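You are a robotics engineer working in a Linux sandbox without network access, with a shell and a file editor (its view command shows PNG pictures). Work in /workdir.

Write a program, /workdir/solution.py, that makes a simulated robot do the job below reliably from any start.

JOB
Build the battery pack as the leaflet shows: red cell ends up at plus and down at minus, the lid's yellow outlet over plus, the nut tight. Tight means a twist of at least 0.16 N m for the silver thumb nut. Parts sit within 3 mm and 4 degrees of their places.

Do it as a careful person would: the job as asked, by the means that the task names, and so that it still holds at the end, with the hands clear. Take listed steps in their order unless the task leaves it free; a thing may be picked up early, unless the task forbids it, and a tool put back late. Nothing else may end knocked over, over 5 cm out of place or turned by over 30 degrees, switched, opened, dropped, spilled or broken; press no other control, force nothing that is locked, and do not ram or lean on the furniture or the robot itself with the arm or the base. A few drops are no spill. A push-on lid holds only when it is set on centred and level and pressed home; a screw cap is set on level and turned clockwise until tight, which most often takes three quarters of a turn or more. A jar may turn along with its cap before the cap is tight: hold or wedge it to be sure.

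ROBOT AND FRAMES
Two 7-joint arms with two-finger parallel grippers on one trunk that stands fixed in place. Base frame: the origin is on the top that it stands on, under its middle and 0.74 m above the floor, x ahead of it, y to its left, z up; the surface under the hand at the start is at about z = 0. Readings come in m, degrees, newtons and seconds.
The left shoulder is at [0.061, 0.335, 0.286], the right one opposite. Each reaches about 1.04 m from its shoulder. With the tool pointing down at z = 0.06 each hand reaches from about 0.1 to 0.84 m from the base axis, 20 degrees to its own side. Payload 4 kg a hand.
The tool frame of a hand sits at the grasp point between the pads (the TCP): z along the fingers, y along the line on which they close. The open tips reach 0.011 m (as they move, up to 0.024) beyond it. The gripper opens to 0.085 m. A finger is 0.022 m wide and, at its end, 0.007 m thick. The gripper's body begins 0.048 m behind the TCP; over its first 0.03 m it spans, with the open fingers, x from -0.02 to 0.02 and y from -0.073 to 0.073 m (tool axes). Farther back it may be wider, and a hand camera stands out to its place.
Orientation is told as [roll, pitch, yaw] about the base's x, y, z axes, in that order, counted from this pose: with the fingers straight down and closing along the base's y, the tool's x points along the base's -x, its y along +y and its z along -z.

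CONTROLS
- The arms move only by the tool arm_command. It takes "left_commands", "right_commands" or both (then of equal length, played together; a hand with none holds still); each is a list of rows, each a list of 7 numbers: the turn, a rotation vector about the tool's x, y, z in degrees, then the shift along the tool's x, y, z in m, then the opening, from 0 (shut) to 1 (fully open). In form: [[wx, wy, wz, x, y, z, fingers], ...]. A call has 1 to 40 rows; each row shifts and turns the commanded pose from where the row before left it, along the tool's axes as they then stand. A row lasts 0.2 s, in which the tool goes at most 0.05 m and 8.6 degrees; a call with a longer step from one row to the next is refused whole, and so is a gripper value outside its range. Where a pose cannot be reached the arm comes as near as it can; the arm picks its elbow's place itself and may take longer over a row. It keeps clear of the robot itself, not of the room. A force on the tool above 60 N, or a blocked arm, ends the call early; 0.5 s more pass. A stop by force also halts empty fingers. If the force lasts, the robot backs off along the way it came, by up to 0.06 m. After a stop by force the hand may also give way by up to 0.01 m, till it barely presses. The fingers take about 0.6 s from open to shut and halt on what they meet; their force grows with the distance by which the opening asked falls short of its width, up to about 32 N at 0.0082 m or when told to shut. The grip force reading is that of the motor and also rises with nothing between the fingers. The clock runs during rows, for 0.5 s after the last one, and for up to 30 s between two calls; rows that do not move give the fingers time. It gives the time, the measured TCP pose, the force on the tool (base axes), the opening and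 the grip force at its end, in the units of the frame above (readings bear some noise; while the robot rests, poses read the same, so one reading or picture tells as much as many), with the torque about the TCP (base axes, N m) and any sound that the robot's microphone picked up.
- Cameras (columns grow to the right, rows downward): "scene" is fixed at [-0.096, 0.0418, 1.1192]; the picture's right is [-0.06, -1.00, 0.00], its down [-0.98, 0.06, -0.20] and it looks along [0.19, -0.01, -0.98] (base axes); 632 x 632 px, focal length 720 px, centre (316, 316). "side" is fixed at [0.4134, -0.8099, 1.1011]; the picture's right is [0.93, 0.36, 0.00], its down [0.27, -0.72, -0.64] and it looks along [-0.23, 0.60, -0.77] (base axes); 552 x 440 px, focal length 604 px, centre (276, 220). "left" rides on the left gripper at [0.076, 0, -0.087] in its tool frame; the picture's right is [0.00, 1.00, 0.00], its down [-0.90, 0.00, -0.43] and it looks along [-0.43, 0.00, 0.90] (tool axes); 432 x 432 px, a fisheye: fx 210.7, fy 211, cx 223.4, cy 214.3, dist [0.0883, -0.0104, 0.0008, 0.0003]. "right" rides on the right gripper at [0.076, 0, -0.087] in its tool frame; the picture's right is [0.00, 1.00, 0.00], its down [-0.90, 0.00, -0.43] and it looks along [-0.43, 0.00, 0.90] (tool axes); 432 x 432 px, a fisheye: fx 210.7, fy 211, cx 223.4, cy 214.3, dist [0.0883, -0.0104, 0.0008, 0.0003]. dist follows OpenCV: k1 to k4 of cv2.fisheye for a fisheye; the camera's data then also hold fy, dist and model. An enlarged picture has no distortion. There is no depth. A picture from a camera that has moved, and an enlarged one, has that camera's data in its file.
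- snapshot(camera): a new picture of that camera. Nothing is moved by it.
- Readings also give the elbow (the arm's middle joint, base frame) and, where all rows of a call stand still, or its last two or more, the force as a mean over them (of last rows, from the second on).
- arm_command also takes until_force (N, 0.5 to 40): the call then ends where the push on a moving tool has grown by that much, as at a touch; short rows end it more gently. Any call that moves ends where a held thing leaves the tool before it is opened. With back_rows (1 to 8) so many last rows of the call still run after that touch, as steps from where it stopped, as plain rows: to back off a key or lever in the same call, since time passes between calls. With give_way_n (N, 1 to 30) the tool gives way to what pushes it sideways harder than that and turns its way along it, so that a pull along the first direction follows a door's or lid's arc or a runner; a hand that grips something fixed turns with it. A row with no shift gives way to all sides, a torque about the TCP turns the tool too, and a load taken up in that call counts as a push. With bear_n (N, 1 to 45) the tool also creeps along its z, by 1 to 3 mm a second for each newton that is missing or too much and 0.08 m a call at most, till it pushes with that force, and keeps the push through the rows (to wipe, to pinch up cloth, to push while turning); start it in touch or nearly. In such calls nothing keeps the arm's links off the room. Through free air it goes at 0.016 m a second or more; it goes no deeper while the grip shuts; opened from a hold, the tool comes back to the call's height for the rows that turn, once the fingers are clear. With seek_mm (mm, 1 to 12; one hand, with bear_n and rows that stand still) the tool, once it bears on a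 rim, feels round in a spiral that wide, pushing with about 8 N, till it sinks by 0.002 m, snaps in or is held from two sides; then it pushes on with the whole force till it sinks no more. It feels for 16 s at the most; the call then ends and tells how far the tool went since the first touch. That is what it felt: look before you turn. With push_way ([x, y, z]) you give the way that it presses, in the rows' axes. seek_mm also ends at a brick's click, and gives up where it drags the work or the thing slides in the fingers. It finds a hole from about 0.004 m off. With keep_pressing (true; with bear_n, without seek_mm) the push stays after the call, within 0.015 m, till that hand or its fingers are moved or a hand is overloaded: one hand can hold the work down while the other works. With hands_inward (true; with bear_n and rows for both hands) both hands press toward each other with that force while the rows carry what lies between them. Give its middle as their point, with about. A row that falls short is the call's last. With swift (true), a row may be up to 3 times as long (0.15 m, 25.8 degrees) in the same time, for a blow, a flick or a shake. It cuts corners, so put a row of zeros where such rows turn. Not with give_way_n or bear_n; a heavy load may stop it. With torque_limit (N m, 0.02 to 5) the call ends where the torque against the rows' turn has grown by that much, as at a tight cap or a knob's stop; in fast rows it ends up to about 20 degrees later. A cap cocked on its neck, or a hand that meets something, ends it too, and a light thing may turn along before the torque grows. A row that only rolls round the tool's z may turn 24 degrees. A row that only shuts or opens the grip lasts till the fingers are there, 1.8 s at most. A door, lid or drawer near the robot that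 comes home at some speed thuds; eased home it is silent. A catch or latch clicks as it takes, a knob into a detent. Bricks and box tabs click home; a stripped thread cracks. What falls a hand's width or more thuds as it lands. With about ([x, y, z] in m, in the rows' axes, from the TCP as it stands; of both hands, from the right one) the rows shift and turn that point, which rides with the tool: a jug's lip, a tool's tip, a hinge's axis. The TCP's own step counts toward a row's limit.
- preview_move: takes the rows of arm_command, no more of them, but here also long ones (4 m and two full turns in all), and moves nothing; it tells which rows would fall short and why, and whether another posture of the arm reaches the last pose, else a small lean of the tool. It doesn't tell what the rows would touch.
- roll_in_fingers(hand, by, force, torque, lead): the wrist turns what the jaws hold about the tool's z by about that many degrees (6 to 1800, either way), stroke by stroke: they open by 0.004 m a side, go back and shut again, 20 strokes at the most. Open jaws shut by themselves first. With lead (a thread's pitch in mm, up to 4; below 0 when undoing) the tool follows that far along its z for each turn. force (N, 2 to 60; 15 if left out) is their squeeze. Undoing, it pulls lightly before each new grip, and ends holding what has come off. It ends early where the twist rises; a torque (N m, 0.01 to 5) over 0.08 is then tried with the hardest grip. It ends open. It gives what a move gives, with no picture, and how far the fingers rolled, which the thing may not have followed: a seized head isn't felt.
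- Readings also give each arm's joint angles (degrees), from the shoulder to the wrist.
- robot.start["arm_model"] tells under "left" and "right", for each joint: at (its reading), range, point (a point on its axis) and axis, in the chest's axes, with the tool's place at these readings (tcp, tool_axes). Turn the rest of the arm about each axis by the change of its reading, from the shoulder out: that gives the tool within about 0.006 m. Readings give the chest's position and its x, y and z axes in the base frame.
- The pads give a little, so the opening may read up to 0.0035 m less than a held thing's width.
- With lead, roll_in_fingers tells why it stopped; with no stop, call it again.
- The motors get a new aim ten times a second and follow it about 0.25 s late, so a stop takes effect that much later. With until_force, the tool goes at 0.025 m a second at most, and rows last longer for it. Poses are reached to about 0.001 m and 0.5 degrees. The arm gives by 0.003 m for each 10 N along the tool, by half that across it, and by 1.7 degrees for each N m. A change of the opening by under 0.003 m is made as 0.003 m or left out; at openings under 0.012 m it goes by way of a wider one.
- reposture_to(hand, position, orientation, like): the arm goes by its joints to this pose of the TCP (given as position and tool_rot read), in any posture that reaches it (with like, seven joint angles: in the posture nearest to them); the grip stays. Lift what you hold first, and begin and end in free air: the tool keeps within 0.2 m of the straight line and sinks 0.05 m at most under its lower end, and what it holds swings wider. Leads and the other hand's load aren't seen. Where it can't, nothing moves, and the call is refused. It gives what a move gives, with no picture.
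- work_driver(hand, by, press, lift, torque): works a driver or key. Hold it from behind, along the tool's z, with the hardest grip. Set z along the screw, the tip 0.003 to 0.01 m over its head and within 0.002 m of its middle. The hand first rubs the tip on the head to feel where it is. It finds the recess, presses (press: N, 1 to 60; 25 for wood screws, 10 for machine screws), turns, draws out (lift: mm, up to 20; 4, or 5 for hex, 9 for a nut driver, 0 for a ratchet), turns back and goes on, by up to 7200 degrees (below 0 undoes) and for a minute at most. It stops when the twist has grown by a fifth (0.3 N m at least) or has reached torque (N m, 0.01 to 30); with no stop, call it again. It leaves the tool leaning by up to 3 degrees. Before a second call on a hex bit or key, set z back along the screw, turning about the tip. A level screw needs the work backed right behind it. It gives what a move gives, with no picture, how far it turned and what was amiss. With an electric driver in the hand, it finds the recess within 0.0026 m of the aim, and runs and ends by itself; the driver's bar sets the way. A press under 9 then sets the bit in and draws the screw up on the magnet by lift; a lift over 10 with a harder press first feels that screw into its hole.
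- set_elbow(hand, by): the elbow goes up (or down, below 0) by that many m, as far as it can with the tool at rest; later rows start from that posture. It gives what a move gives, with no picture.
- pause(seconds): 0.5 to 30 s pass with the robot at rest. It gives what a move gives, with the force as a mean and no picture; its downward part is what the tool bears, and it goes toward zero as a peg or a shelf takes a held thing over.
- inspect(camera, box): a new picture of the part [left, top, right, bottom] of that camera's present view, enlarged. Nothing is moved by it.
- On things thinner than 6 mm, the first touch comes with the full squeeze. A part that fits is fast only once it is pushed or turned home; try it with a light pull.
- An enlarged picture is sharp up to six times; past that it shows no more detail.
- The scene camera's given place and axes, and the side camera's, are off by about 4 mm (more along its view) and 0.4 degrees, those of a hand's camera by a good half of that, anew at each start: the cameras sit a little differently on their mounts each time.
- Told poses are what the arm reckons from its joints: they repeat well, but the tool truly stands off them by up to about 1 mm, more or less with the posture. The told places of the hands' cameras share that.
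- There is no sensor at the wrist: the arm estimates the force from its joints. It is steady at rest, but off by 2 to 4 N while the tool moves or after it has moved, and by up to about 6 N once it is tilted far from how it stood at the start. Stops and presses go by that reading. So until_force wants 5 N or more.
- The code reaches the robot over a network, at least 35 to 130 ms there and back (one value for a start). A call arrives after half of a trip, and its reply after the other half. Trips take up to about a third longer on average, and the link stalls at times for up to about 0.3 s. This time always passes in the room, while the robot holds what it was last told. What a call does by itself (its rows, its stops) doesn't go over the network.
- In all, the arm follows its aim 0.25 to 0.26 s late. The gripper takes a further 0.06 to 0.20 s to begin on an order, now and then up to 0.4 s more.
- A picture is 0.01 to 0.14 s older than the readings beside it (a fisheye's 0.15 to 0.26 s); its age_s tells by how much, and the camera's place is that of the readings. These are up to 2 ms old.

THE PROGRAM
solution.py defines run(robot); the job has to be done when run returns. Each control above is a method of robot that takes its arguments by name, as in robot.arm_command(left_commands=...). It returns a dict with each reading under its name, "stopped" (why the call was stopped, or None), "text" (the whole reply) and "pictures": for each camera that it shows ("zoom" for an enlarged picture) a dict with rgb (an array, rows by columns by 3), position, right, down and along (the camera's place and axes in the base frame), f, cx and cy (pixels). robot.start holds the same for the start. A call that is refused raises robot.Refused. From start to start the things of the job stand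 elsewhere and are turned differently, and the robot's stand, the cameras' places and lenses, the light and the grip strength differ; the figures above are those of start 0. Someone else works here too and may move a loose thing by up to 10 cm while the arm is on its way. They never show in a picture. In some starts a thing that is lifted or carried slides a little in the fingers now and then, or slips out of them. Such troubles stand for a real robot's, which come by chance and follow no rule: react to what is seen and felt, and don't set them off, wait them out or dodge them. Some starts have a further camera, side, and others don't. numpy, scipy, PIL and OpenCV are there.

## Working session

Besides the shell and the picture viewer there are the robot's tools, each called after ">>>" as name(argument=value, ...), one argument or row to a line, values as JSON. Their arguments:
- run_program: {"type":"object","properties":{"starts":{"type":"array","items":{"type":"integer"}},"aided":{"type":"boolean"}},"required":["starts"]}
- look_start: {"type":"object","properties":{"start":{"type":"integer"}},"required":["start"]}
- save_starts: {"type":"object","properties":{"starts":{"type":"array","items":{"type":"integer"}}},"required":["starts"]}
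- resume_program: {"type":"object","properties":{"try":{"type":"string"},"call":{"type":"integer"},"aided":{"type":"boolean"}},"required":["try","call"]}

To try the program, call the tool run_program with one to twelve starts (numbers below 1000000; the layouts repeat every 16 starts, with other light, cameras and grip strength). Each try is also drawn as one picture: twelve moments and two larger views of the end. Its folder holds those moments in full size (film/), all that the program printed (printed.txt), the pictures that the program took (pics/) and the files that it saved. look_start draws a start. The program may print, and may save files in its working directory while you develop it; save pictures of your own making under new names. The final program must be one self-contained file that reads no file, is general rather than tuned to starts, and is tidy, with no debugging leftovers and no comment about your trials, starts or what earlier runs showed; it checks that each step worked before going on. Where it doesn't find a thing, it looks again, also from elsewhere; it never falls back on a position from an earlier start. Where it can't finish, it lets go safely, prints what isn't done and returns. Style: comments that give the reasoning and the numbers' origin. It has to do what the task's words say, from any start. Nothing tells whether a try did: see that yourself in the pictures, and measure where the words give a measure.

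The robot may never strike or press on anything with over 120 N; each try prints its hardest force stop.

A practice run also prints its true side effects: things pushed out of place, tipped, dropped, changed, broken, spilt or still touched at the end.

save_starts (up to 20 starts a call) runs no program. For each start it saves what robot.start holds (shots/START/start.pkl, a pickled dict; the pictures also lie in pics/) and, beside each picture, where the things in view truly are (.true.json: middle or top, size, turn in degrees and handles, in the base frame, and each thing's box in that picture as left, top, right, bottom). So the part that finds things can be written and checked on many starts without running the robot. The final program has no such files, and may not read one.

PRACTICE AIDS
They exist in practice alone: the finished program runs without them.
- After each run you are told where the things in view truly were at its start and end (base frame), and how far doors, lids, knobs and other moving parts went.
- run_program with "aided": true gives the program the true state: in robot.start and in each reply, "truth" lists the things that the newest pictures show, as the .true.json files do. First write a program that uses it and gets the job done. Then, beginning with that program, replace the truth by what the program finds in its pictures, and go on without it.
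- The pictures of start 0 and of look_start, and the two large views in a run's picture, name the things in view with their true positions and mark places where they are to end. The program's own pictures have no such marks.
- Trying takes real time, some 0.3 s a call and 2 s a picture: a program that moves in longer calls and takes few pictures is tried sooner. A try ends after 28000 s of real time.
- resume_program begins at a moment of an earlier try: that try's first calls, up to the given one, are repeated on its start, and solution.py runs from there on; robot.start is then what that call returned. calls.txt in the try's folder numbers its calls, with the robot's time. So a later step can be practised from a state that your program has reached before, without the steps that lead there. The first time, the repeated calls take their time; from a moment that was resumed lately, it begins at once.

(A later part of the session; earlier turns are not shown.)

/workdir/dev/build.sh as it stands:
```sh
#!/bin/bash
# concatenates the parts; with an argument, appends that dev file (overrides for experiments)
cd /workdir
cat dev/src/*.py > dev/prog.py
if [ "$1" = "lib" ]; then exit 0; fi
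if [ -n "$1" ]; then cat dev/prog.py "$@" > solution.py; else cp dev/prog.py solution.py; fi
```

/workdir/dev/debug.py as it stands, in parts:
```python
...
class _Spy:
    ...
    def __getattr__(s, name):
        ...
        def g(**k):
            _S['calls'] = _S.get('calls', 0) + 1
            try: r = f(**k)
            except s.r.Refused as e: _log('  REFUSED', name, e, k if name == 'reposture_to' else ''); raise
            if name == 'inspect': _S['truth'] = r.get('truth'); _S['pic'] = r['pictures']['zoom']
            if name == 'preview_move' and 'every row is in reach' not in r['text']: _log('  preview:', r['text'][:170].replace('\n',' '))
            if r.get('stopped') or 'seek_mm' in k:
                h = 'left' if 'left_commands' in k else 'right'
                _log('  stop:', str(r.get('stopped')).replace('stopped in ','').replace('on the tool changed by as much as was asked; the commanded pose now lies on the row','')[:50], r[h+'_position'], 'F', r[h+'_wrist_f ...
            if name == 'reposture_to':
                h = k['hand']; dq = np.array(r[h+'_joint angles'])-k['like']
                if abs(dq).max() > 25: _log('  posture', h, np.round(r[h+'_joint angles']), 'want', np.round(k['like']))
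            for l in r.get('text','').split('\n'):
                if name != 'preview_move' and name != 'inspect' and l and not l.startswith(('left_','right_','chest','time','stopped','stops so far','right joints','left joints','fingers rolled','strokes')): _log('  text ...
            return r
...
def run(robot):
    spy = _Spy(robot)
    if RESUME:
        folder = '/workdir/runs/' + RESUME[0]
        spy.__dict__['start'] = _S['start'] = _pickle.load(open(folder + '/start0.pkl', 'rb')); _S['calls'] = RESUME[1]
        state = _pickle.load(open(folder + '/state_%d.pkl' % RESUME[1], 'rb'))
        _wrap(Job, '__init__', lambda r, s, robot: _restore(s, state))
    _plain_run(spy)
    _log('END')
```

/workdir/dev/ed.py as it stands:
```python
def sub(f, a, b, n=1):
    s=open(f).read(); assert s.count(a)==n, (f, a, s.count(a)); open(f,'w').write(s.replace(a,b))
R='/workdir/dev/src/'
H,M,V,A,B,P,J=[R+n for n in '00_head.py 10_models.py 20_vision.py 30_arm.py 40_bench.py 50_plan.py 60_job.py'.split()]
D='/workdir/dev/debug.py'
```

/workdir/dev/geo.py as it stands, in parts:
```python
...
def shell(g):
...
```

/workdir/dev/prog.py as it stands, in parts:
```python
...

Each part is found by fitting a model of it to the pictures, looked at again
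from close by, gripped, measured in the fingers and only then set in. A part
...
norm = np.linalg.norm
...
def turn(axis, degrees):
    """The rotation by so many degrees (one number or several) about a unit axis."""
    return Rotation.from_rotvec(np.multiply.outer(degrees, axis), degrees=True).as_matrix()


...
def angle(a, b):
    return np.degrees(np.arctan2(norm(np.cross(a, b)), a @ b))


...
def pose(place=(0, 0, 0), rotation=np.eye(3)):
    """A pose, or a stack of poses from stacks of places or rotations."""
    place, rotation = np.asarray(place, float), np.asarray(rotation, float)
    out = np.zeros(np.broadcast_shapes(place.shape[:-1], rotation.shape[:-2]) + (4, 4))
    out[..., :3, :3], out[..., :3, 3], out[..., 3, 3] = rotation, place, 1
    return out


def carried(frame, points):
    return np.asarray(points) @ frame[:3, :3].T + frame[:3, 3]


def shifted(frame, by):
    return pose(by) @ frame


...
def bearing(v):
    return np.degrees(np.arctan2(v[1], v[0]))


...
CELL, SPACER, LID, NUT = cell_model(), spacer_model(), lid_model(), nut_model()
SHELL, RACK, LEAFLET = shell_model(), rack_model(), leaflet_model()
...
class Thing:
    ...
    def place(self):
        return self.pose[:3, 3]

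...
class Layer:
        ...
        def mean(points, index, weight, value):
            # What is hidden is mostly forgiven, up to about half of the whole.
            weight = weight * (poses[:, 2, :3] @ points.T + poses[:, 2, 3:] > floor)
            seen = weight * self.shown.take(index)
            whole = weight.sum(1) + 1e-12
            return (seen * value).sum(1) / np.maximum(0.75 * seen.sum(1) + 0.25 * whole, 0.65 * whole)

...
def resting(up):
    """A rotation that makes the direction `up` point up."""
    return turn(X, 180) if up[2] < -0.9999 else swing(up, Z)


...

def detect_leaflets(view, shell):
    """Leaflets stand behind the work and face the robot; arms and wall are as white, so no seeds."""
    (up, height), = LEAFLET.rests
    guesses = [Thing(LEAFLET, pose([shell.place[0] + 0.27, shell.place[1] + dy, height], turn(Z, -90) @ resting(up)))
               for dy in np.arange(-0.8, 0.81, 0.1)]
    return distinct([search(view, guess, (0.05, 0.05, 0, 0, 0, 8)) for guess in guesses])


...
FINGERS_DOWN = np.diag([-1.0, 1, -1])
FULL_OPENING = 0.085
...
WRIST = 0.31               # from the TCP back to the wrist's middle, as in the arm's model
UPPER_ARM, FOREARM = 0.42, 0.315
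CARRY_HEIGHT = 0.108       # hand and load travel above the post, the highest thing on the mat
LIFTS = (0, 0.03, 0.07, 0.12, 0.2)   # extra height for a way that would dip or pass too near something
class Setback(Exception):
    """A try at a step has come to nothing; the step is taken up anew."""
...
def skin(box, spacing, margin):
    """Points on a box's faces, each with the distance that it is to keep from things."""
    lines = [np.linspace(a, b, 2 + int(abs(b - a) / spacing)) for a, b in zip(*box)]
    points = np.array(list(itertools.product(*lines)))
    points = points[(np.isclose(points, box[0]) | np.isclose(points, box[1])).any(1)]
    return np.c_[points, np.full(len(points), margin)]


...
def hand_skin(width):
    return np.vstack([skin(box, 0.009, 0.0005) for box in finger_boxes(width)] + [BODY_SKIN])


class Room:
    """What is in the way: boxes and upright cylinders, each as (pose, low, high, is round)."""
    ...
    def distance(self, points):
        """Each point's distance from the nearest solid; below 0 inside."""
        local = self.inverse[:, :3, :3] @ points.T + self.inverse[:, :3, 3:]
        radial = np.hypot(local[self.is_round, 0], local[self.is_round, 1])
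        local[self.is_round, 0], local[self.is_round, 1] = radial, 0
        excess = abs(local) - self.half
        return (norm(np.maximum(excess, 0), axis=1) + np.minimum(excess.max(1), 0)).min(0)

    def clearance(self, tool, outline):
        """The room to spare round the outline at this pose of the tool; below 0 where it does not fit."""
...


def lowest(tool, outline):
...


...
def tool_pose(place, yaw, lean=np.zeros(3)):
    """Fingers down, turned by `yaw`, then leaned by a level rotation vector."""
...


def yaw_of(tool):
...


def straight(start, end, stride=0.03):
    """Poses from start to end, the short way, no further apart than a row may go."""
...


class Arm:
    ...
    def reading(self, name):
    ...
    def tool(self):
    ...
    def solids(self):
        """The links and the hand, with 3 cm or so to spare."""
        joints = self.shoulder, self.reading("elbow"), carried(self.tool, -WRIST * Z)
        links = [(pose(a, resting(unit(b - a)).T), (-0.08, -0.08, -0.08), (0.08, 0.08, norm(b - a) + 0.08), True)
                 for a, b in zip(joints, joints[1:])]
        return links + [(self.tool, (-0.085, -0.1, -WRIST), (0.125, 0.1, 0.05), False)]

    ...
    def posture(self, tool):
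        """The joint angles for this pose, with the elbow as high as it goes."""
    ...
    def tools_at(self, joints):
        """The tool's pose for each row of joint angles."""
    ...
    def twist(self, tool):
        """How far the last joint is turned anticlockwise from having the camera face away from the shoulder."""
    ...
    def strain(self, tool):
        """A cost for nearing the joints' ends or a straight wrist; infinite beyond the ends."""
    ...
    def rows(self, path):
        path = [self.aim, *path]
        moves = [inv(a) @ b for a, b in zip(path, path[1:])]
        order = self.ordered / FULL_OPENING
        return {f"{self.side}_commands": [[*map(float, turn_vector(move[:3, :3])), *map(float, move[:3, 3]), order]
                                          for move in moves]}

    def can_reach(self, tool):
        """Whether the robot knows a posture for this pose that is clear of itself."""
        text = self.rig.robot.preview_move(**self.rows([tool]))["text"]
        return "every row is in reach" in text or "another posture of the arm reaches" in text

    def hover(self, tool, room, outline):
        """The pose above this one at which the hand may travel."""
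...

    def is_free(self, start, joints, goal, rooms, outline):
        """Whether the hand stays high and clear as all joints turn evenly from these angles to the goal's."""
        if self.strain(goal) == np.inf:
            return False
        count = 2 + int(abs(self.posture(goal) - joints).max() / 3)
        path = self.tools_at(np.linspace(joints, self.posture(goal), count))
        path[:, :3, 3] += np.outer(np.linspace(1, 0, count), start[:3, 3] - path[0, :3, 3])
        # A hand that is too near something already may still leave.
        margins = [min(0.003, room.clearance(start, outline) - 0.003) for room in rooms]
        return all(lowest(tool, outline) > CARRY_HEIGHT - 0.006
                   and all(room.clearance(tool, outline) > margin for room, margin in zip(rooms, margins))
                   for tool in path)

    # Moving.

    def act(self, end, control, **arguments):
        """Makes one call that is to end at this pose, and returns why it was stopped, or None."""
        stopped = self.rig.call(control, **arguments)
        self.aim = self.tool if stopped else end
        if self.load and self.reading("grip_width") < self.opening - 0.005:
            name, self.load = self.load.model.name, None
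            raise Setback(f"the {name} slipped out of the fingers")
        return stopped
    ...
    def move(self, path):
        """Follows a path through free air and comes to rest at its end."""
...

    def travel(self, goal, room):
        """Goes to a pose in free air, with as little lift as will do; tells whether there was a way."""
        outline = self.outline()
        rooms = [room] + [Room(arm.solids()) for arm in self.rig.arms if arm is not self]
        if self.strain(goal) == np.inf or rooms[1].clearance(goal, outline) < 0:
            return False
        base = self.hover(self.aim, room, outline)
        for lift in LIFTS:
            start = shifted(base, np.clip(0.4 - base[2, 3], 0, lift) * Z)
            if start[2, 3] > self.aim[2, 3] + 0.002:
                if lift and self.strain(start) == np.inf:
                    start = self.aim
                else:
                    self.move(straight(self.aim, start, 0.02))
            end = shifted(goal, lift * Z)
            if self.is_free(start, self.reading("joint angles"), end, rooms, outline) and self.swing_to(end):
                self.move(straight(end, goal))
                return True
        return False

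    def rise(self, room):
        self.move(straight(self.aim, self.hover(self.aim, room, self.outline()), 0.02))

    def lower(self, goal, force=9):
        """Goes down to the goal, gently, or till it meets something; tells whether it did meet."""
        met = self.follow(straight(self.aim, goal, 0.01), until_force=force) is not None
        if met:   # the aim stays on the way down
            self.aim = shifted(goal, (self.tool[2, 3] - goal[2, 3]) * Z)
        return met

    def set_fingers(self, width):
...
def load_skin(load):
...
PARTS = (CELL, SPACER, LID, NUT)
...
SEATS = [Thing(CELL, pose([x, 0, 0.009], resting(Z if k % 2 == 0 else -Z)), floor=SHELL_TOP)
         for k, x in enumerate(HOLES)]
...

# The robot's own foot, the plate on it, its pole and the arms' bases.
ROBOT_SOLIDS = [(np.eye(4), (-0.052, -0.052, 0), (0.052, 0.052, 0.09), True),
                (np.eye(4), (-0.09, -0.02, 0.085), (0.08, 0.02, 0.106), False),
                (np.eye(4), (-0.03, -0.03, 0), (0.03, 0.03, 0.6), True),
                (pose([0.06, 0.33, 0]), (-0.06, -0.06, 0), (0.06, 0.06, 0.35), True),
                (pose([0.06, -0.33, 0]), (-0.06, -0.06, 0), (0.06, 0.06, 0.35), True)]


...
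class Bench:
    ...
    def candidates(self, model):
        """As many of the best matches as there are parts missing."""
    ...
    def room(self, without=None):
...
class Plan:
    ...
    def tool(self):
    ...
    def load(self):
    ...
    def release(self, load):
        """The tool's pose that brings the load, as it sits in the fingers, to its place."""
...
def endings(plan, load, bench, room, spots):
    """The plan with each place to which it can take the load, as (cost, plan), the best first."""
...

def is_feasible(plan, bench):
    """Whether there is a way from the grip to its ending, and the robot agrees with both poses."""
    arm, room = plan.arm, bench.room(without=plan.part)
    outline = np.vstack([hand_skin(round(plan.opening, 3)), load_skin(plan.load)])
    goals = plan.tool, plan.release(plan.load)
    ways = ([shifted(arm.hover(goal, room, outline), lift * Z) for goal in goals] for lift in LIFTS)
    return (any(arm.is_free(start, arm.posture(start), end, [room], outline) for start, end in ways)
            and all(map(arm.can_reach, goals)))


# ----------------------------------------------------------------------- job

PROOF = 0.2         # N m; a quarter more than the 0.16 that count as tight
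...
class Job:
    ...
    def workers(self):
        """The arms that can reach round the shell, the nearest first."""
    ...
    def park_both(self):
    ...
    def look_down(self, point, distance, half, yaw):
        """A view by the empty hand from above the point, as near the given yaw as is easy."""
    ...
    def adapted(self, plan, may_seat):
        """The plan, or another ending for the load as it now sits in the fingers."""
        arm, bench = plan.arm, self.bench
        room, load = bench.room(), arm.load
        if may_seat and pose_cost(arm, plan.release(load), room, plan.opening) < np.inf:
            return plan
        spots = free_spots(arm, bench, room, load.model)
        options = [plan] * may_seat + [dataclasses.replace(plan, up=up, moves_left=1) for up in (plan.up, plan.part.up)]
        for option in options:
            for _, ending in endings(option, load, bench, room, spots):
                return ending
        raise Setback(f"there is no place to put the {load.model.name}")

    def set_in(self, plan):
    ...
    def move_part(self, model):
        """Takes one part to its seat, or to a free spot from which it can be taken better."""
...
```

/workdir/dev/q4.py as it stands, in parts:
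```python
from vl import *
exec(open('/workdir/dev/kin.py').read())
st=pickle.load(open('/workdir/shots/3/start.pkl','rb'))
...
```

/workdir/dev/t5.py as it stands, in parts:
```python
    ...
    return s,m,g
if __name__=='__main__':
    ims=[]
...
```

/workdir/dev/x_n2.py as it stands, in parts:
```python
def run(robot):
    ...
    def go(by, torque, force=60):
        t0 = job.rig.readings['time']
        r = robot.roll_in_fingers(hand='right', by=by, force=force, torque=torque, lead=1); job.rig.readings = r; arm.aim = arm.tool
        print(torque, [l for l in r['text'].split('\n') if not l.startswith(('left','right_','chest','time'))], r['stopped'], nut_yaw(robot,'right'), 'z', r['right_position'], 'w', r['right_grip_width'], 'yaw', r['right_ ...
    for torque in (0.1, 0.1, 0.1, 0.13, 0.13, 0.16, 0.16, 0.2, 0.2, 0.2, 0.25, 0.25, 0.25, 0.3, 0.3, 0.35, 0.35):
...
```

```bash
cd /workdir; cat > dev/mc.py <<'EOF'
"""offline Monte Carlo of planner + travel with a kinematic fake robot. usage: mc.py first count [model] [-v]"""
import sys, glob, pickle, time, collections
sys.path.insert(0,'/workdir/dev')
import prog as P
from prog import *
np.set_printoptions(suppress=True, linewidth=200, precision=3)
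VERB='-v' in sys.argv
MODELS={m.name:m for m in (CELL,SPACER,LID,NUT,SHELL,RACK,LEAFLET)}
un=lambda t: None if t is None else Thing(MODELS[t[0]],t[1].copy(),*t[2:])
class Fake:
    class Refused(Exception): pass
    def __init__(s,start): s.start=start; s.r={k:v for k,v in start.items() if k!='pictures'}; s.r['stopped']=None; s.rig=None; s.swings=0
    def put(s,arm,tool,width=None):
        h=arm.side; s.r[h+'_position']=tool[:3,3]; s.r[h+'_tool_rot']=Rotation.from_matrix(tool[:3,:3]@FINGERS_DOWN).as_euler('xyz',degrees=True)
        q=arm.posture(tool); s.r[h+'_joint angles']=q; a=q*arm.signs
        s.r[h+'_elbow']=arm.shoulder+UPPER_ARM*(turn(Z,a[0])@turn(Y,a[1]))[:,2]
        if width is not None: s.r[h+'_grip_width']=width
    def arm(s,h): return [a for a in s.rig.arms if a.side==h][0]
    def arm_command(s,**k):
        h='left' if 'left_commands' in k else 'right'; arm=s.arm(h); t=arm.aim
        for row in k[h+'_commands']:
            t=t@pose(row[3:6],Rotation.from_rotvec(row[:3],degrees=True).as_matrix())
            w=carried(t,-WRIST*Z)-arm.shoulder
            if not .243<norm(w)<.735 and 'until_force' not in k: s.short+=1
        if 'until_force' in k and s.floor is not None: t=shifted(t,max(0,s.floor-t[2,3])*Z)
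        s.put(arm,t,row[6]*FULL_OPENING if row[6] else s.width); return dict(s.r)
    def reposture_to(s,hand,position,orientation,like):
        s.swings+=1
        s.put(s.arm(hand),pose(position,Rotation.from_euler('xyz',orientation,degrees=True).as_matrix()@FINGERS_DOWN)); return dict(s.r)
    def preview_move(s,**k): return dict(text='every row is in reach')
    short=0; floor=None; width=0
def scenes():
    out={}
    for d in sorted(glob.glob('/workdir/runs/0[1-9]*_start*')):
        fs=sorted(glob.glob(d+'/state_*.pkl'),key=lambda f:int(f.split('_')[-1][:-4]))
        if not fs or not glob.glob(d+'/start0.pkl'): continue
        for f in fs[:5]:
            s=pickle.load(open(f,'rb'))
            if s['shell'] and not s['filled'] and len(s['loose'])>=7 and s['rack'] and s['leaflets']:
                out[int(d.split('start')[-1])%16]=(d,s)
    return out
START=pickle.load(open('/workdir/runs/024_start26/start0.pkl','rb'))
def setup(state,model):
    fake=Fake(START); job=Job(fake); fake.rig=job.rig; b=job.bench
    b.shell,b.rack=un(state['shell']),un(state['rack']); b.leaflets=[un(t) for t in state['leaflets']]; b.loose=[un(t) for t in state['loose']]
    b.loose=list(itertools.chain(*map(b.candidates,PARTS)))
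    for arm in job.workers(): arm.shell=b.shell
    k=PARTS.index(model)
    b.filled=[s for s in SEATS if PARTS.index(s.model)<k]; b.loose=[t for t in b.loose if PARTS.index(t.model)>=k]
    job.park_both()
    return fake,job
def describe(p):
    rel=p.release(p.load)
    return '%s left=%d yaw %.0f lean %.0f -> %s yaw %.0f lean %.0f'%(p.arm.side,p.moves_left,yaw_of(p.tool),angle(p.tool[:3,2],-Z),np.round(p.place*1000),yaw_of(rel),angle(rel[:3,2],-Z))
def play(fake,job,part,most=8):
    """returns (ok, steps, events)"""
    b=job.bench; model=part.model; ev=[]; n0=len(b.filled); where=[part]
    def look_closely(p,yaw):
        for spin in (0,90,-90):
            if job.look_down(p.place,0.1,0.085,yaw+spin) is not None: return p
        raise Setback('no view')
    job.look_closely=look_closely
    def review(seats):
        if job.look_down(carried(b.shell.pose,seats[0].place),0.05,0.075,yaw_of(job.arm.aim)) is None: raise Setback('no review')
        b.filled+=seats; return {seats[0]:0}
    job.review=review; job.survey=lambda f: None
    for a in job.rig.arms: a.camera.look=lambda focus,half: 0
    pick,set_in,ml=job.pick,job.set_in,job.measure_load
    def pick2(plan): fake.width=plan.width; fake.floor=None; ev.append(describe(plan)); where[0]=plan.part; pick(plan)
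    def set_in2(plan): fake.floor=plan.release(plan.arm.load)[2,3]; r=set_in(plan); fake.floor=None; return r
    job.pick,job.set_in=pick2,set_in2
    class V: pass
    def ml2(goal):
        job.arm.camera.look=lambda f,h: V; P.as_held=lambda v,l,t: l
        try: r=ml(goal)
        finally: job.arm.camera.look=lambda f,h: 0
        if not r: ev.append('unmeasured')
        return r
    job.measure_load=ml2
    for step in range(most):
        b.stalls+=1
        try: job.move_part(model)
        except Setback as e:
            ev.append('SETBACK %s'%e)
            if job.arm: job.arm.load=None; job.arm.set_fingers(.05); job.arm.rise(b.room())
            if not b.candidates(model): b.loose.append(where[0])
            job.park_both()
        if len(b.filled)>n0: return True,step+1,ev
    return False,most,ev
def trial(seed,name=None):
    rnd=np.random.default_rng(seed); keys=sorted(SC); key=keys[rnd.integers(len(keys))]
    model=MODELS[name] if name else PARTS[rnd.integers(4)]
    fake,job=setup(SC[key][1],model); b=job.bench
    parts=b.candidates(model); old=parts[rnd.integers(len(parts))]
    if model is CELL:
        b.filled=[SEATS[i] for i in rnd.permutation(4)[:3]]
    b.loose=[t for t in b.loose if t.model is not model]; room=b.room()
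    while True:
        up,h=model.rests[rnd.integers(len(model.rests))]
        if not model.is_round and abs(up[0])>.9: continue
        f=rnd.random()**2; p=old.place*(1-f)+b.shell.place*f+rnd.normal(0,.1 if model is CELL else .05,3)
        part=Thing(model,pose([p[0],p[1],h],turn(Z,rnd.random()*360)@resting(up)))
        pts=carried(part.pose,skin((model.low,model.high),.006,0)[:,:3]); pts[:,2]=np.maximum(pts[:,2],.002)
        if room.distance(pts).min()>0 and p[0]>-.05 and p[0]<b.shell.place[0]+.22: break
    b.loose.append(part); t0=time.time(); gap=room.distance(pts).min()
    ok,steps,ev=play(fake,job,part)
    bad=any(e.startswith(('SETBACK','unmeas')) for e in ev) or fake.short
    if VERB or not ok or bad:
        print('seed %d layout %d %s at %s up %s b%.0f gap %.0f: %s in %d, short %d, %.1fs'%(seed,key,model.name,np.round(part.place*1000),np.round(part.up,1),bearing(part.pose[:3,0 if not model.is_round else 2]),gap*1000,'ok' if ok else 'FAILED',steps,fake.short,time.time()-t0))
        for e,g in itertools.groupby(ev): print('     ',e,len(list(g)))
        sys.stdout.flush()
    return model.name,ok,bool(bad),steps,time.time()-t0
SC=scenes()
if __name__=='__main__':
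    a=[x for x in sys.argv[1:] if x!='-v']; res=[trial(s,a[2] if len(a)>2 else None) for s in range(int(a[0]),int(a[0])+int(a[1]))]
    print('layouts',sorted(SC))
    for m in PARTS:
        r=[x for x in res if x[0]==m.name]
        if r: print(m.name,len(r),'failed',sum(not x[1] for x in r),'with setbacks',sum(x[2] for x in r),'steps',np.bincount([x[3] for x in r]),'mean time %.1f'%np.mean([x[4] for x in r]))
EOF
dev/build.sh lib; time timeout 550 python3 dev/mc.py 0 40 2>&1 | cut -c1-150
```

```text
seed 8 layout 11 spacer at [ 166. -265.    6.] up [0. 0. 1.] b158 gap 29: ok in 6, short 0, 3.3s
      left left=0 yaw 158 lean 0 -> [301. -80.  62.] yaw 90 lean 0 1
      SETBACK the left arm found no way to its goal 1
      left left=0 yaw 158 lean 0 -> [301. -80.  62.] yaw 90 lean 0 1
      SETBACK the left arm found no way to its goal 1
      left left=0 yaw 158 lean 0 -> [301. -80.  62.] yaw 90 lean 0 1
      SETBACK the left arm found no way to its goal 1
      left left=0 yaw 158 lean 0 -> [301. -80.  62.] yaw 90 lean 0 1
      SETBACK the left arm found no way to its goal 1
      left left=0 yaw 158 lean 0 -> [301. -80.  62.] yaw 90 lean 0 1
      SETBACK the left arm found no way to its goal 1
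      left left=0 yaw 158 lean 6 -> [301. -80.  62.] yaw 90 lean 6 1
seed 14 layout 1 nut at [108.  15.  12.] up [1. 0. 0.] b94 gap 44: ok in 4, short 0, 3.9s
      right left=2 yaw -176 lean 12 -> [160. 101.  12.] yaw -90 lean 12 1
      right left=1 yaw 0 lean 25 -> [180. 221.  10.] yaw -90 lean 65 1
      right left=0 yaw -90 lean 0 -> [300.  21. 103.] yaw -60 lean 0 1
      SETBACK the right arm found no way to its goal 1
      right left=0 yaw 180 lean 0 -> [300.  21. 103.] yaw -60 lean 0 1
seed 27 layout 0 lid at [ 230. -149.   12.] up [ 0.1  0.  -1. ] b-176 gap 77: ok in 7, short 0, 6.6s
      left left=2 yaw 4 lean 45 -> [  99. -140.   56.] yaw 60 lean 40 1
      left left=2 yaw 60 lean 0 -> [  99. -140.   56.] yaw 90 lean 0 1
      left left=2 yaw 90 lean 6 -> [ 159. -180.   56.] yaw 90 lean 6 1
      SETBACK the left arm found no way to its goal 1
      right left=2 yaw -90 lean 12 -> [319. -60.  56.] yaw -120 lean 12 1
      left left=1 yaw -120 lean 45 -> [ 119. -140.    7.] yaw 150 lean 45 1
      SETBACK the left arm found no way to its goal 1
      left left=1 yaw 60 lean 25 -> [ 239. -200.    7.] yaw 60 lean 65 1
      right left=0 yaw -120 lean 12 -> [199.  20.  79.] yaw -90 lean 12 1
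seed 32 layout 14 cell at [  38. -259.   35.] up [0. 0. 1.] b0 gap 2: FAILED in 8, short 0, 6.6s
      SETBACK no cell can be taken 8
seed 34 layout 0 cell at [318. 162.  35.] up [0. 0. 1.] b0 gap 29: FAILED in 8, short 0, 12.8s
      left left=2 yaw 113 lean 45 -> [319. -40.  10.] yaw 90 lean 45 1
      right left=0 yaw -100 lean 66 -> [199. -22.  43.] yaw -90 lean 25 1
      SETBACK the right arm found no way to its goal 1
      right left=0 yaw -100 lean 66 -> [199. -22.  43.] yaw -90 lean 25 1
      SETBACK the right arm found no way to its goal 1
      right left=0 yaw -100 lean 66 -> [199. -22.  43.] yaw -90 lean 25 1
      SETBACK the right arm found no way to its goal 1
      right left=0 yaw -100 lean 66 -> [199. -22.  43.] yaw -90 lean 25 1
      SETBACK the right arm found no way to its goal 1
      right left=0 yaw -100 lean 66 -> [199. -22.  43.] yaw -90 lean 25 1
      SETBACK the right arm found no way to its goal 1
      right left=0 yaw -100 lean 66 -> [199. -22.  43.] yaw -90 lean 25 1
      SETBACK the right arm found no way to its goal 1
      right left=0 yaw -100 lean 66 -> [199. -22.  43.] yaw -90 lean 25 1
      SETBACK the right arm found no way to its goal 1
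seed 39 layout 15 lid at [197. -83.  12.] up [ 0.1  0.  -1. ] b-126 gap 32: FAILED in 8, short 0, 5.2s
      left left=2 yaw 54 lean 25 -> [ 138. -161.   56.] yaw 60 lean 60 1
      left left=2 yaw 60 lean 0 -> [ 178. -121.   56.] yaw 90 lean 0 1
      left left=1 yaw 90 lean 35 -> [ 138. -121.    7.] yaw 60 lean 55 1
      SETBACK the left arm found no way to its goal 1
      left left=1 yaw 90 lean 25 -> [ 218. -161.    7.] yaw 90 lean 65 1
      SETBACK the left arm found no way to its goal 1
      left left=1 yaw 90 lean 35 -> [ 158. -141.    7.] yaw 60 lean 55 1
      SETBACK the left arm found no way to its goal 1
      left left=1 yaw 90 lean 25 -> [ 278. -221.    7.] yaw 60 lean 65 1
      SETBACK the left arm found no way to its goal 1
      left left=1 yaw 90 lean 35 -> [ 238. -181.    7.] yaw 90 lean 55 1
      SETBACK the left arm found no way to its goal 1
      left left=1 yaw 90 lean 25 -> [ 398. -121.    7.] yaw 90 lean 65 1
      SETBACK the left arm found no way to its goal 1
layouts [0, 1, 3, 4, 7, 8, 9, 10, 11, 12, 14, 15]
cell 8 failed 2 with setbacks 2 steps [0 3 2 1 0 0 0 0 2] mean time 4.8
spacer 12 failed 0 with setbacks 1 steps [0 7 3 1 0 0 1] mean time 1.1
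lid 10 failed 1 with setbacks 2 steps [0 1 2 4 1 0 0 1 1] mean time 2.9
nut 10 failed 0 with setbacks 1 steps [0 3 4 2 1] mean time 2.6
real	1m50.209s
user	1m17.002s
sys	0m33.222s
```

```bash
cd /workdir; python3 - <<'EOF'
import sys; sys.path.insert(0,'dev')
from ed import *
s=open(A).read()
a=s.index("    def is_free(self"); b=s.index("    # Moving.\n")
s=s[:a]+'''    def surroundings(self, room):
        return [room] + [Room(arm.solids()) for arm in self.rig.arms if arm is not self]

    def is_free(self, start, joints, goal, rooms, outline):
        """Whether the hand stays high and clear as all joints turn evenly from these angles to the goal's."""
        arrival = [room.clearance(goal, outline) for room in rooms]
        if min(arrival) < 0 or self.strain(goal) == np.inf:
            return False
        count = 2 + int(abs(self.posture(goal) - joints).max() / 3)
        path = self.tools_at(np.linspace(joints, self.posture(goal), count))
        path[:, :3, 3] += (np.outer(np.linspace(1, 0, count), start[:3, 3] - path[0, :3, 3])
                           + np.outer(np.linspace(0, 1, count), goal[:3, 3] - path[-1, :3, 3]))
        # The way may be as narrow as its ends are.
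        margins = [min(0.006, room.clearance(start, outline), end) - 0.003 for room, end in zip(rooms, arrival)]
        return all(lowest(tool, outline) > CARRY_HEIGHT - 0.006
                   and all(room.clearance(tool, outline) > margin for room, margin in zip(rooms, margins))
                   for tool in path)

    def route(self, start, joints, goal, room, outline):
        """Stops from above the start to above the goal between which the arm can swing, or None.

        The direct way with the least lift is taken; failing that, one with the
        hand upright in the open space before the shoulder.
        """
        rooms, base = self.surroundings(room), self.hover(start, room, outline)
        if self.strain(goal) == np.inf or min(room.clearance(goal, outline) for room in rooms) < 0:
            return None
        ahead = 0.5 * bearing(goal[:3, 3] - self.shoulder)
        vias = [tool_pose(self.shoulder + turn(Z, ahead) @ [0.36, 0, 0.05], ahead + 180 + np.clip(self.twist(end), -90, 90))
                for end in (start, goal)]
        for detour, lift in itertools.product([[], vias[:1], vias[1:]], LIFTS):
            first = shifted(base, np.clip(0.4 - base[2, 3], 0, lift) * Z)
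            first = base if self.strain(first) == np.inf else first
            stops = [first, *detour, shifted(goal, lift * Z)]
            angles = [joints if first[2, 3] < start[2, 3] + 0.002 else self.posture(first), *map(self.posture, detour)]
            if all(self.is_free(*leg, rooms, outline) for leg in zip(stops, angles, stops[1:])):
                return stops
        return None

    def way_to(self, goal, room):
        return self.route(self.aim, self.reading("joint angles"), goal, room, self.outline())

'''+s[b:]
a=s.index("    def travel(self"); b=s.index("    def rise(self")
s=s[:a]+'''    def travel(self, goal, room):
        """Goes to a pose in free air; tells whether there was a way."""
        for _ in range(4):
            stops = self.way_to(goal, room)
            if stops is None:
                break
            if stops[0][2, 3] > self.aim[2, 3] + 0.002:   # then plan anew, from the joints as they have come to stand
                self.move(straight(self.aim, stops[0], 0.02))
            elif all(map(self.swing_to, stops[1:])):
                self.move(straight(stops[-1], goal))
                return True
            else:
                break
        return False

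'''+s[b:]
open(A,'w').write(s)
sub(A,'''        """The links and the hand, with 3 cm or so to spare."""''','''        """The links and the hand, with 2 cm or so to spare."""''')
sub(A,"(-0.08, -0.08, -0.08), (0.08, 0.08, norm(b - a) + 0.08), True)","(-0.07, -0.07, -0.07), (0.07, 0.07, norm(b - a) + 0.07), True)")
sub(B,'''# The robot's own foot, the plate on it, its pole and the arms' bases.
''','''# The robot's own foot, the plate on it, its pole, the arms' bases and the room that their shoulders need.
''')
sub(B,'''                (np.eye(4), (-0.03, -0.03, 0), (0.03, 0.03, 0.6), True),
                (pose([0.06, 0.33, 0]), (-0.06, -0.06, 0), (0.06, 0.06, 0.35), True),
                (pose([0.06, -0.33, 0]), (-0.06, -0.06, 0), (0.06, 0.06, 0.35), True)]
''','''                (np.eye(4), (-0.03, -0.03, 0), (0.03, 0.03, 0.6), True)]
ROBOT_SOLIDS += [(pose([0.06, y, 0]), (-radius, -radius, low), (radius, radius, high), True)
                 for y in (0.335, -0.335) for radius, low, high in ((0.06, 0, 0.35), (0.08, 0.2, 0.5))]
''')
s=open(P).read()
a=s.index("def is_feasible")
s=s[:a]+'''def is_feasible(plan, bench):
    """Whether there is a way to the grip and on to its ending, and the robot agrees with both poses."""
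    arm, room = plan.arm, bench.room(without=plan.part)
    outline = np.vstack([hand_skin(round(plan.opening, 3)), load_skin(plan.load)])
    goals = plan.tool, plan.release(plan.load)
    start, end = (arm.hover(goal, room, outline) for goal in goals)
    other_arm = arm.surroundings(room)[1]
    return (min(other_arm.clearance(tool, outline) for tool in (*goals, start, end)) > 0.01
            and arm.route(arm.aim, arm.reading("joint angles"), start, room, hand_skin(round(plan.opening, 3)))
            and arm.route(start, arm.posture(start), end, room, outline)
            and all(map(arm.can_reach, goals)))
'''
open(P,'w').write(s)
sub(J,'''            for _, ending in endings(option, load, bench, room, spots):
                return ending
''','''            for _, ending in endings(option, load, bench, room, spots):
                if arm.way_to(arm.hover(ending.release(load), room, arm.outline()), room):
                    return ending
''')
EOF
dev/build.sh lib; export OMP_NUM_THREADS=1 OPENBLAS_NUM_THREADS=1; (timeout 550 python3 dev/mc.py 0 100 > /tmp/a.txt 2>&1 & timeout 550 python3 dev/mc.py 100 100 > /tmp/b.txt 2>&1; wait); cat /tmp/a.txt /tmp/b.txt | cut -c1-150
```

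```text
seed 0 layout 14 lid at [ 331. -731.   14.] up [ 0. -1.  0.] b-142 gap 27: FAILED in 8, short 0, 11.2s
      SETBACK no lid can be taken 8
seed 3 layout 12 cell at [ 420. -124.   10.] up [1. 0. 0.] b84 gap 34: FAILED in 8, short 0, 32.9s
      SETBACK no cell can be taken 8
seed 4 layout 11 nut at [155.  63.  12.] up [0.7 0.  0.7] b154 gap 98: FAILED in 8, short 0, 28.9s
      SETBACK no nut can be taken 8
seed 5 layout 11 nut at [184.  35.  10.] up [0. 0. 1.] b0 gap 85: FAILED in 8, short 0, 18.7s
      SETBACK no nut can be taken 8
seed 6 layout 8 lid at [ 392. -649.   14.] up [ 0. -1.  0.] b-115 gap 72: FAILED in 8, short 0, 15.7s
      SETBACK no lid can be taken 8
seed 7 layout 15 lid at [219. -72.  14.] up [ 0. -1.  0.] b-64 gap 37: FAILED in 8, short 0, 24.9s
      SETBACK no lid can be taken 8
seed 9 layout 8 nut at [ 278. -387.   12.] up [0.7 0.  0.7] b105 gap 20: FAILED in 8, short 0, 4.9s
      SETBACK no nut can be taken 8
seed 10 layout 12 nut at [184.  23.  12.] up [1. 0. 0.] b88 gap 75: FAILED in 8, short 0, 25.4s
      SETBACK no nut can be taken 8
seed 11 layout 1 cell at [267. 376.  10.] up [1. 0. 0.] b161 gap 8: FAILED in 8, short 0, 23.7s
      SETBACK no cell can be taken 8
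seed 13 layout 14 nut at [ 249. -538.   12.] up [0.7 0.  0.7] b113 gap 8: FAILED in 8, short 0, 4.8s
      SETBACK no nut can be taken 8
seed 14 layout 1 nut at [108.  15.  12.] up [1. 0. 0.] b94 gap 44: FAILED in 8, short 0, 16.7s
      SETBACK no nut can be taken 8
seed 15 layout 15 lid at [237. -96.  14.] up [ 0. -1.  0.] b-85 gap 24: FAILED in 8, short 0, 19.7s
      SETBACK no lid can be taken 8
seed 16 layout 9 lid at [ 408. -468.   14.] up [0. 1. 0.] b-45 gap 10: FAILED in 8, short 0, 14.0s
      SETBACK no lid can be taken 8
seed 21 layout 4 nut at [97. 63. 12.] up [1. 0. 0.] b62 gap 49: FAILED in 8, short 0, 17.5s
      SETBACK no nut can be taken 8
seed 22 layout 12 spacer at [203. -87.  14.] up [0. 1. 0.] b-53 gap 67: FAILED in 8, short 0, 18.2s
      SETBACK no spacer can be taken 8
seed 23 layout 0 lid at [ 168. -171.   14.] up [0. 1. 0.] b73 gap 56: FAILED in 8, short 0, 17.5s
      SETBACK no lid can be taken 8
seed 24 layout 7 spacer at [235. -89.  14.] up [0. 1. 0.] b-45 gap 45: FAILED in 8, short 0, 13.9s
      SETBACK no spacer can be taken 8
seed 25 layout 9 cell at [343. -28.  35.] up [ 0.  0. -1.] b-46 gap 99: FAILED in 8, short 0, 41.9s
      SETBACK no cell can be taken 8
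seed 27 layout 0 lid at [ 230. -149.   12.] up [ 0.1  0.  -1. ] b-176 gap 77: FAILED in 8, short 0, 27.0s
      SETBACK no lid can be taken 8
seed 30 layout 1 cell at [358. 356.  10.] up [1. 0. 0.] b-8 gap 2: FAILED in 8, short 0, 20.0s
      SETBACK no cell can be taken 8
seed 31 layout 9 nut at [ 159. -344.    6.] up [ 0.  0. -1.] b-72 gap 24: FAILED in 8, short 0, 7.6s
      SETBACK no nut can be taken 8
seed 32 layout 14 cell at [  38. -259.   35.] up [0. 0. 1.] b0 gap 7: FAILED in 8, short 0, 18.6s
      SETBACK no view 8
seed 33 layout 14 spacer at [ 199. -679.   14.] up [0. 1. 0.] b18 gap 7: FAILED in 8, short 0, 8.8s
      SETBACK no spacer can be taken 8
seed 34 layout 0 cell at [318. 162.  35.] up [0. 0. 1.] b0 gap 29: FAILED in 8, short 0, 66.2s
      SETBACK no cell can be taken 8
seed 35 layout 1 spacer at [ 326. -204.   14.] up [0. 1. 0.] b-153 gap 21: FAILED in 8, short 0, 13.2s
      SETBACK no spacer can be taken 8
seed 36 layout 7 cell at [434. 170.  35.] up [ 0.  0. -1.] b-114 gap 27: FAILED in 8, short 0, 8.5s
      SETBACK no cell can be taken 8
seed 37 layout 1 lid at [424. -94.  14.] up [ 0. -1.  0.] b-7 gap 2: FAILED in 8, short 0, 14.9s
      SETBACK no lid can be taken 8
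seed 101 layout 4 nut at [161.  50.   6.] up [ 0.  0. -1.] b155 gap 47: FAILED in 8, short 0, 35.1s
      SETBACK no nut can be taken 8
seed 102 layout 8 cell at [ 404. -390.   35.] up [0. 0. 1.] b0 gap 36: FAILED in 8, short 0, 49.4s
      SETBACK no cell can be taken 8
seed 104 layout 11 nut at [121.  -5.   6.] up [ 0.  0. -1.] b175 gap 57: FAILED in 8, short 0, 45.6s
      SETBACK no nut can be taken 8
seed 105 layout 4 lid at [ 451. -342.   14.] up [ 0. -1.  0.] b95 gap 139: FAILED in 8, short 0, 18.9s
      SETBACK no lid can be taken 5
      SETBACK no view 3
seed 106 layout 9 nut at [ 315. -320.    6.] up [ 0.  0. -1.] b27 gap 37: FAILED in 8, short 0, 24.5s
      SETBACK no nut can be taken 8
seed 108 layout 0 nut at [-16. 199.  12.] up [0.7 0.  0.7] b-8 gap 80: FAILED in 8, short 0, 41.8s
      SETBACK no view 8
seed 109 layout 9 lid at [ 341. -510.   14.] up [0. 1. 0.] b-86 gap 47: FAILED in 8, short 0, 12.7s
      SETBACK no lid can be taken 8
seed 110 layout 10 nut at [185. -31.  12.] up [1. 0. 0.] b-155 gap 23: FAILED in 8, short 0, 18.0s
      SETBACK no nut can be taken 8
seed 111 layout 8 cell at [ 412. -364.   35.] up [ 0.  0. -1.] b60 gap 41: FAILED in 8, short 0, 43.0s
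      SETBACK no cell can be taken 8
seed 115 layout 10 lid at [374. -25.  12.] up [ 0.1  0.  -1. ] b45 gap 22: FAILED in 8, short 0, 20.5s
      SETBACK no lid can be taken 8
seed 116 layout 3 cell at [ 342. -402.   10.] up [1. 0. 0.] b-67 gap 52: FAILED in 8, short 0, 10.0s
      SETBACK no cell can be taken 8
seed 118 layout 7 nut at [125.  61.  12.] up [1. 0. 0.] b62 gap 71: FAILED in 8, short 0, 17.4s
      SETBACK no nut can be taken 8
seed 119 layout 8 nut at [ 286. -404.   12.] up [1. 0. 0.] b137 gap 11: FAILED in 8, short 0, 3.1s
      SETBACK no nut can be taken 8
seed 123 layout 0 lid at [ 291. -139.   14.] up [ 0. -1.  0.] b-28 gap 48: FAILED in 8, short 0, 14.8s
      SETBACK no lid can be taken 8
seed 124 layout 14 nut at [ 145. -538.   12.] up [0.7 0.  0.7] b-116 gap 14: FAILED in 8, short 0, 3.7s
      SETBACK no nut can be taken 8
seed 125 layout 8 nut at [ 236. -406.   10.] up [0. 0. 1.] b0 gap 42: FAILED in 8, short 0, 8.3s
      SETBACK no nut can be taken 8
seed 126 layout 4 cell at [228. 243.  10.] up [1. 0. 0.] b11 gap 2: FAILED in 8, short 0, 22.4s
      SETBACK no cell can be taken 8
seed 127 layout 9 cell at [ 397. -174.   10.] up [1. 0. 0.] b-84 gap 68: FAILED in 8, short 0, 11.9s
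      SETBACK no cell can be taken 8
seed 128 layout 11 lid at [419. -77.  14.] up [0. 1. 0.] b-29 gap 36: FAILED in 8, short 0, 15.3s
      SETBACK no lid can be taken 8
seed 130 layout 11 spacer at [ 193. -146.   14.] up [0. 1. 0.] b3 gap 25: FAILED in 8, short 0, 14.4s
      SETBACK no spacer can be taken 8
seed 131 layout 8 lid at [ 372. -657.   14.] up [ 0. -1.  0.] b-109 gap 54: FAILED in 8, short 0, 11.8s
      SETBACK no lid can be taken 8
seed 132 layout 14 cell at [ 101. -453.   35.] up [ 0.  0. -1.] b-101 gap 50: FAILED in 8, short 0, 15.6s
      SETBACK no cell can be taken 8
seed 133 layout 9 nut at [ 122. -282.   10.] up [0. 0. 1.] b0 gap 8: FAILED in 8, short 0, 7.4s
      SETBACK no nut can be taken 8
seed 134 layout 12 nut at [170.  91.   6.] up [ 0.  0. -1.] b-180 gap 89: FAILED in 8, short 0, 37.9s
      SETBACK no nut can be taken 8
seed 135 layout 8 lid at [ 414. -549.   14.] up [ 0. -1.  0.] b40 gap 37: FAILED in 8, short 0, 9.0s
      SETBACK no lid can be taken 8
seed 137 layout 8 nut at [ 259. -398.   10.] up [0. 0. 1.] b0 gap 38: FAILED in 8, short 0, 7.8s
      SETBACK no nut can be taken 8
```

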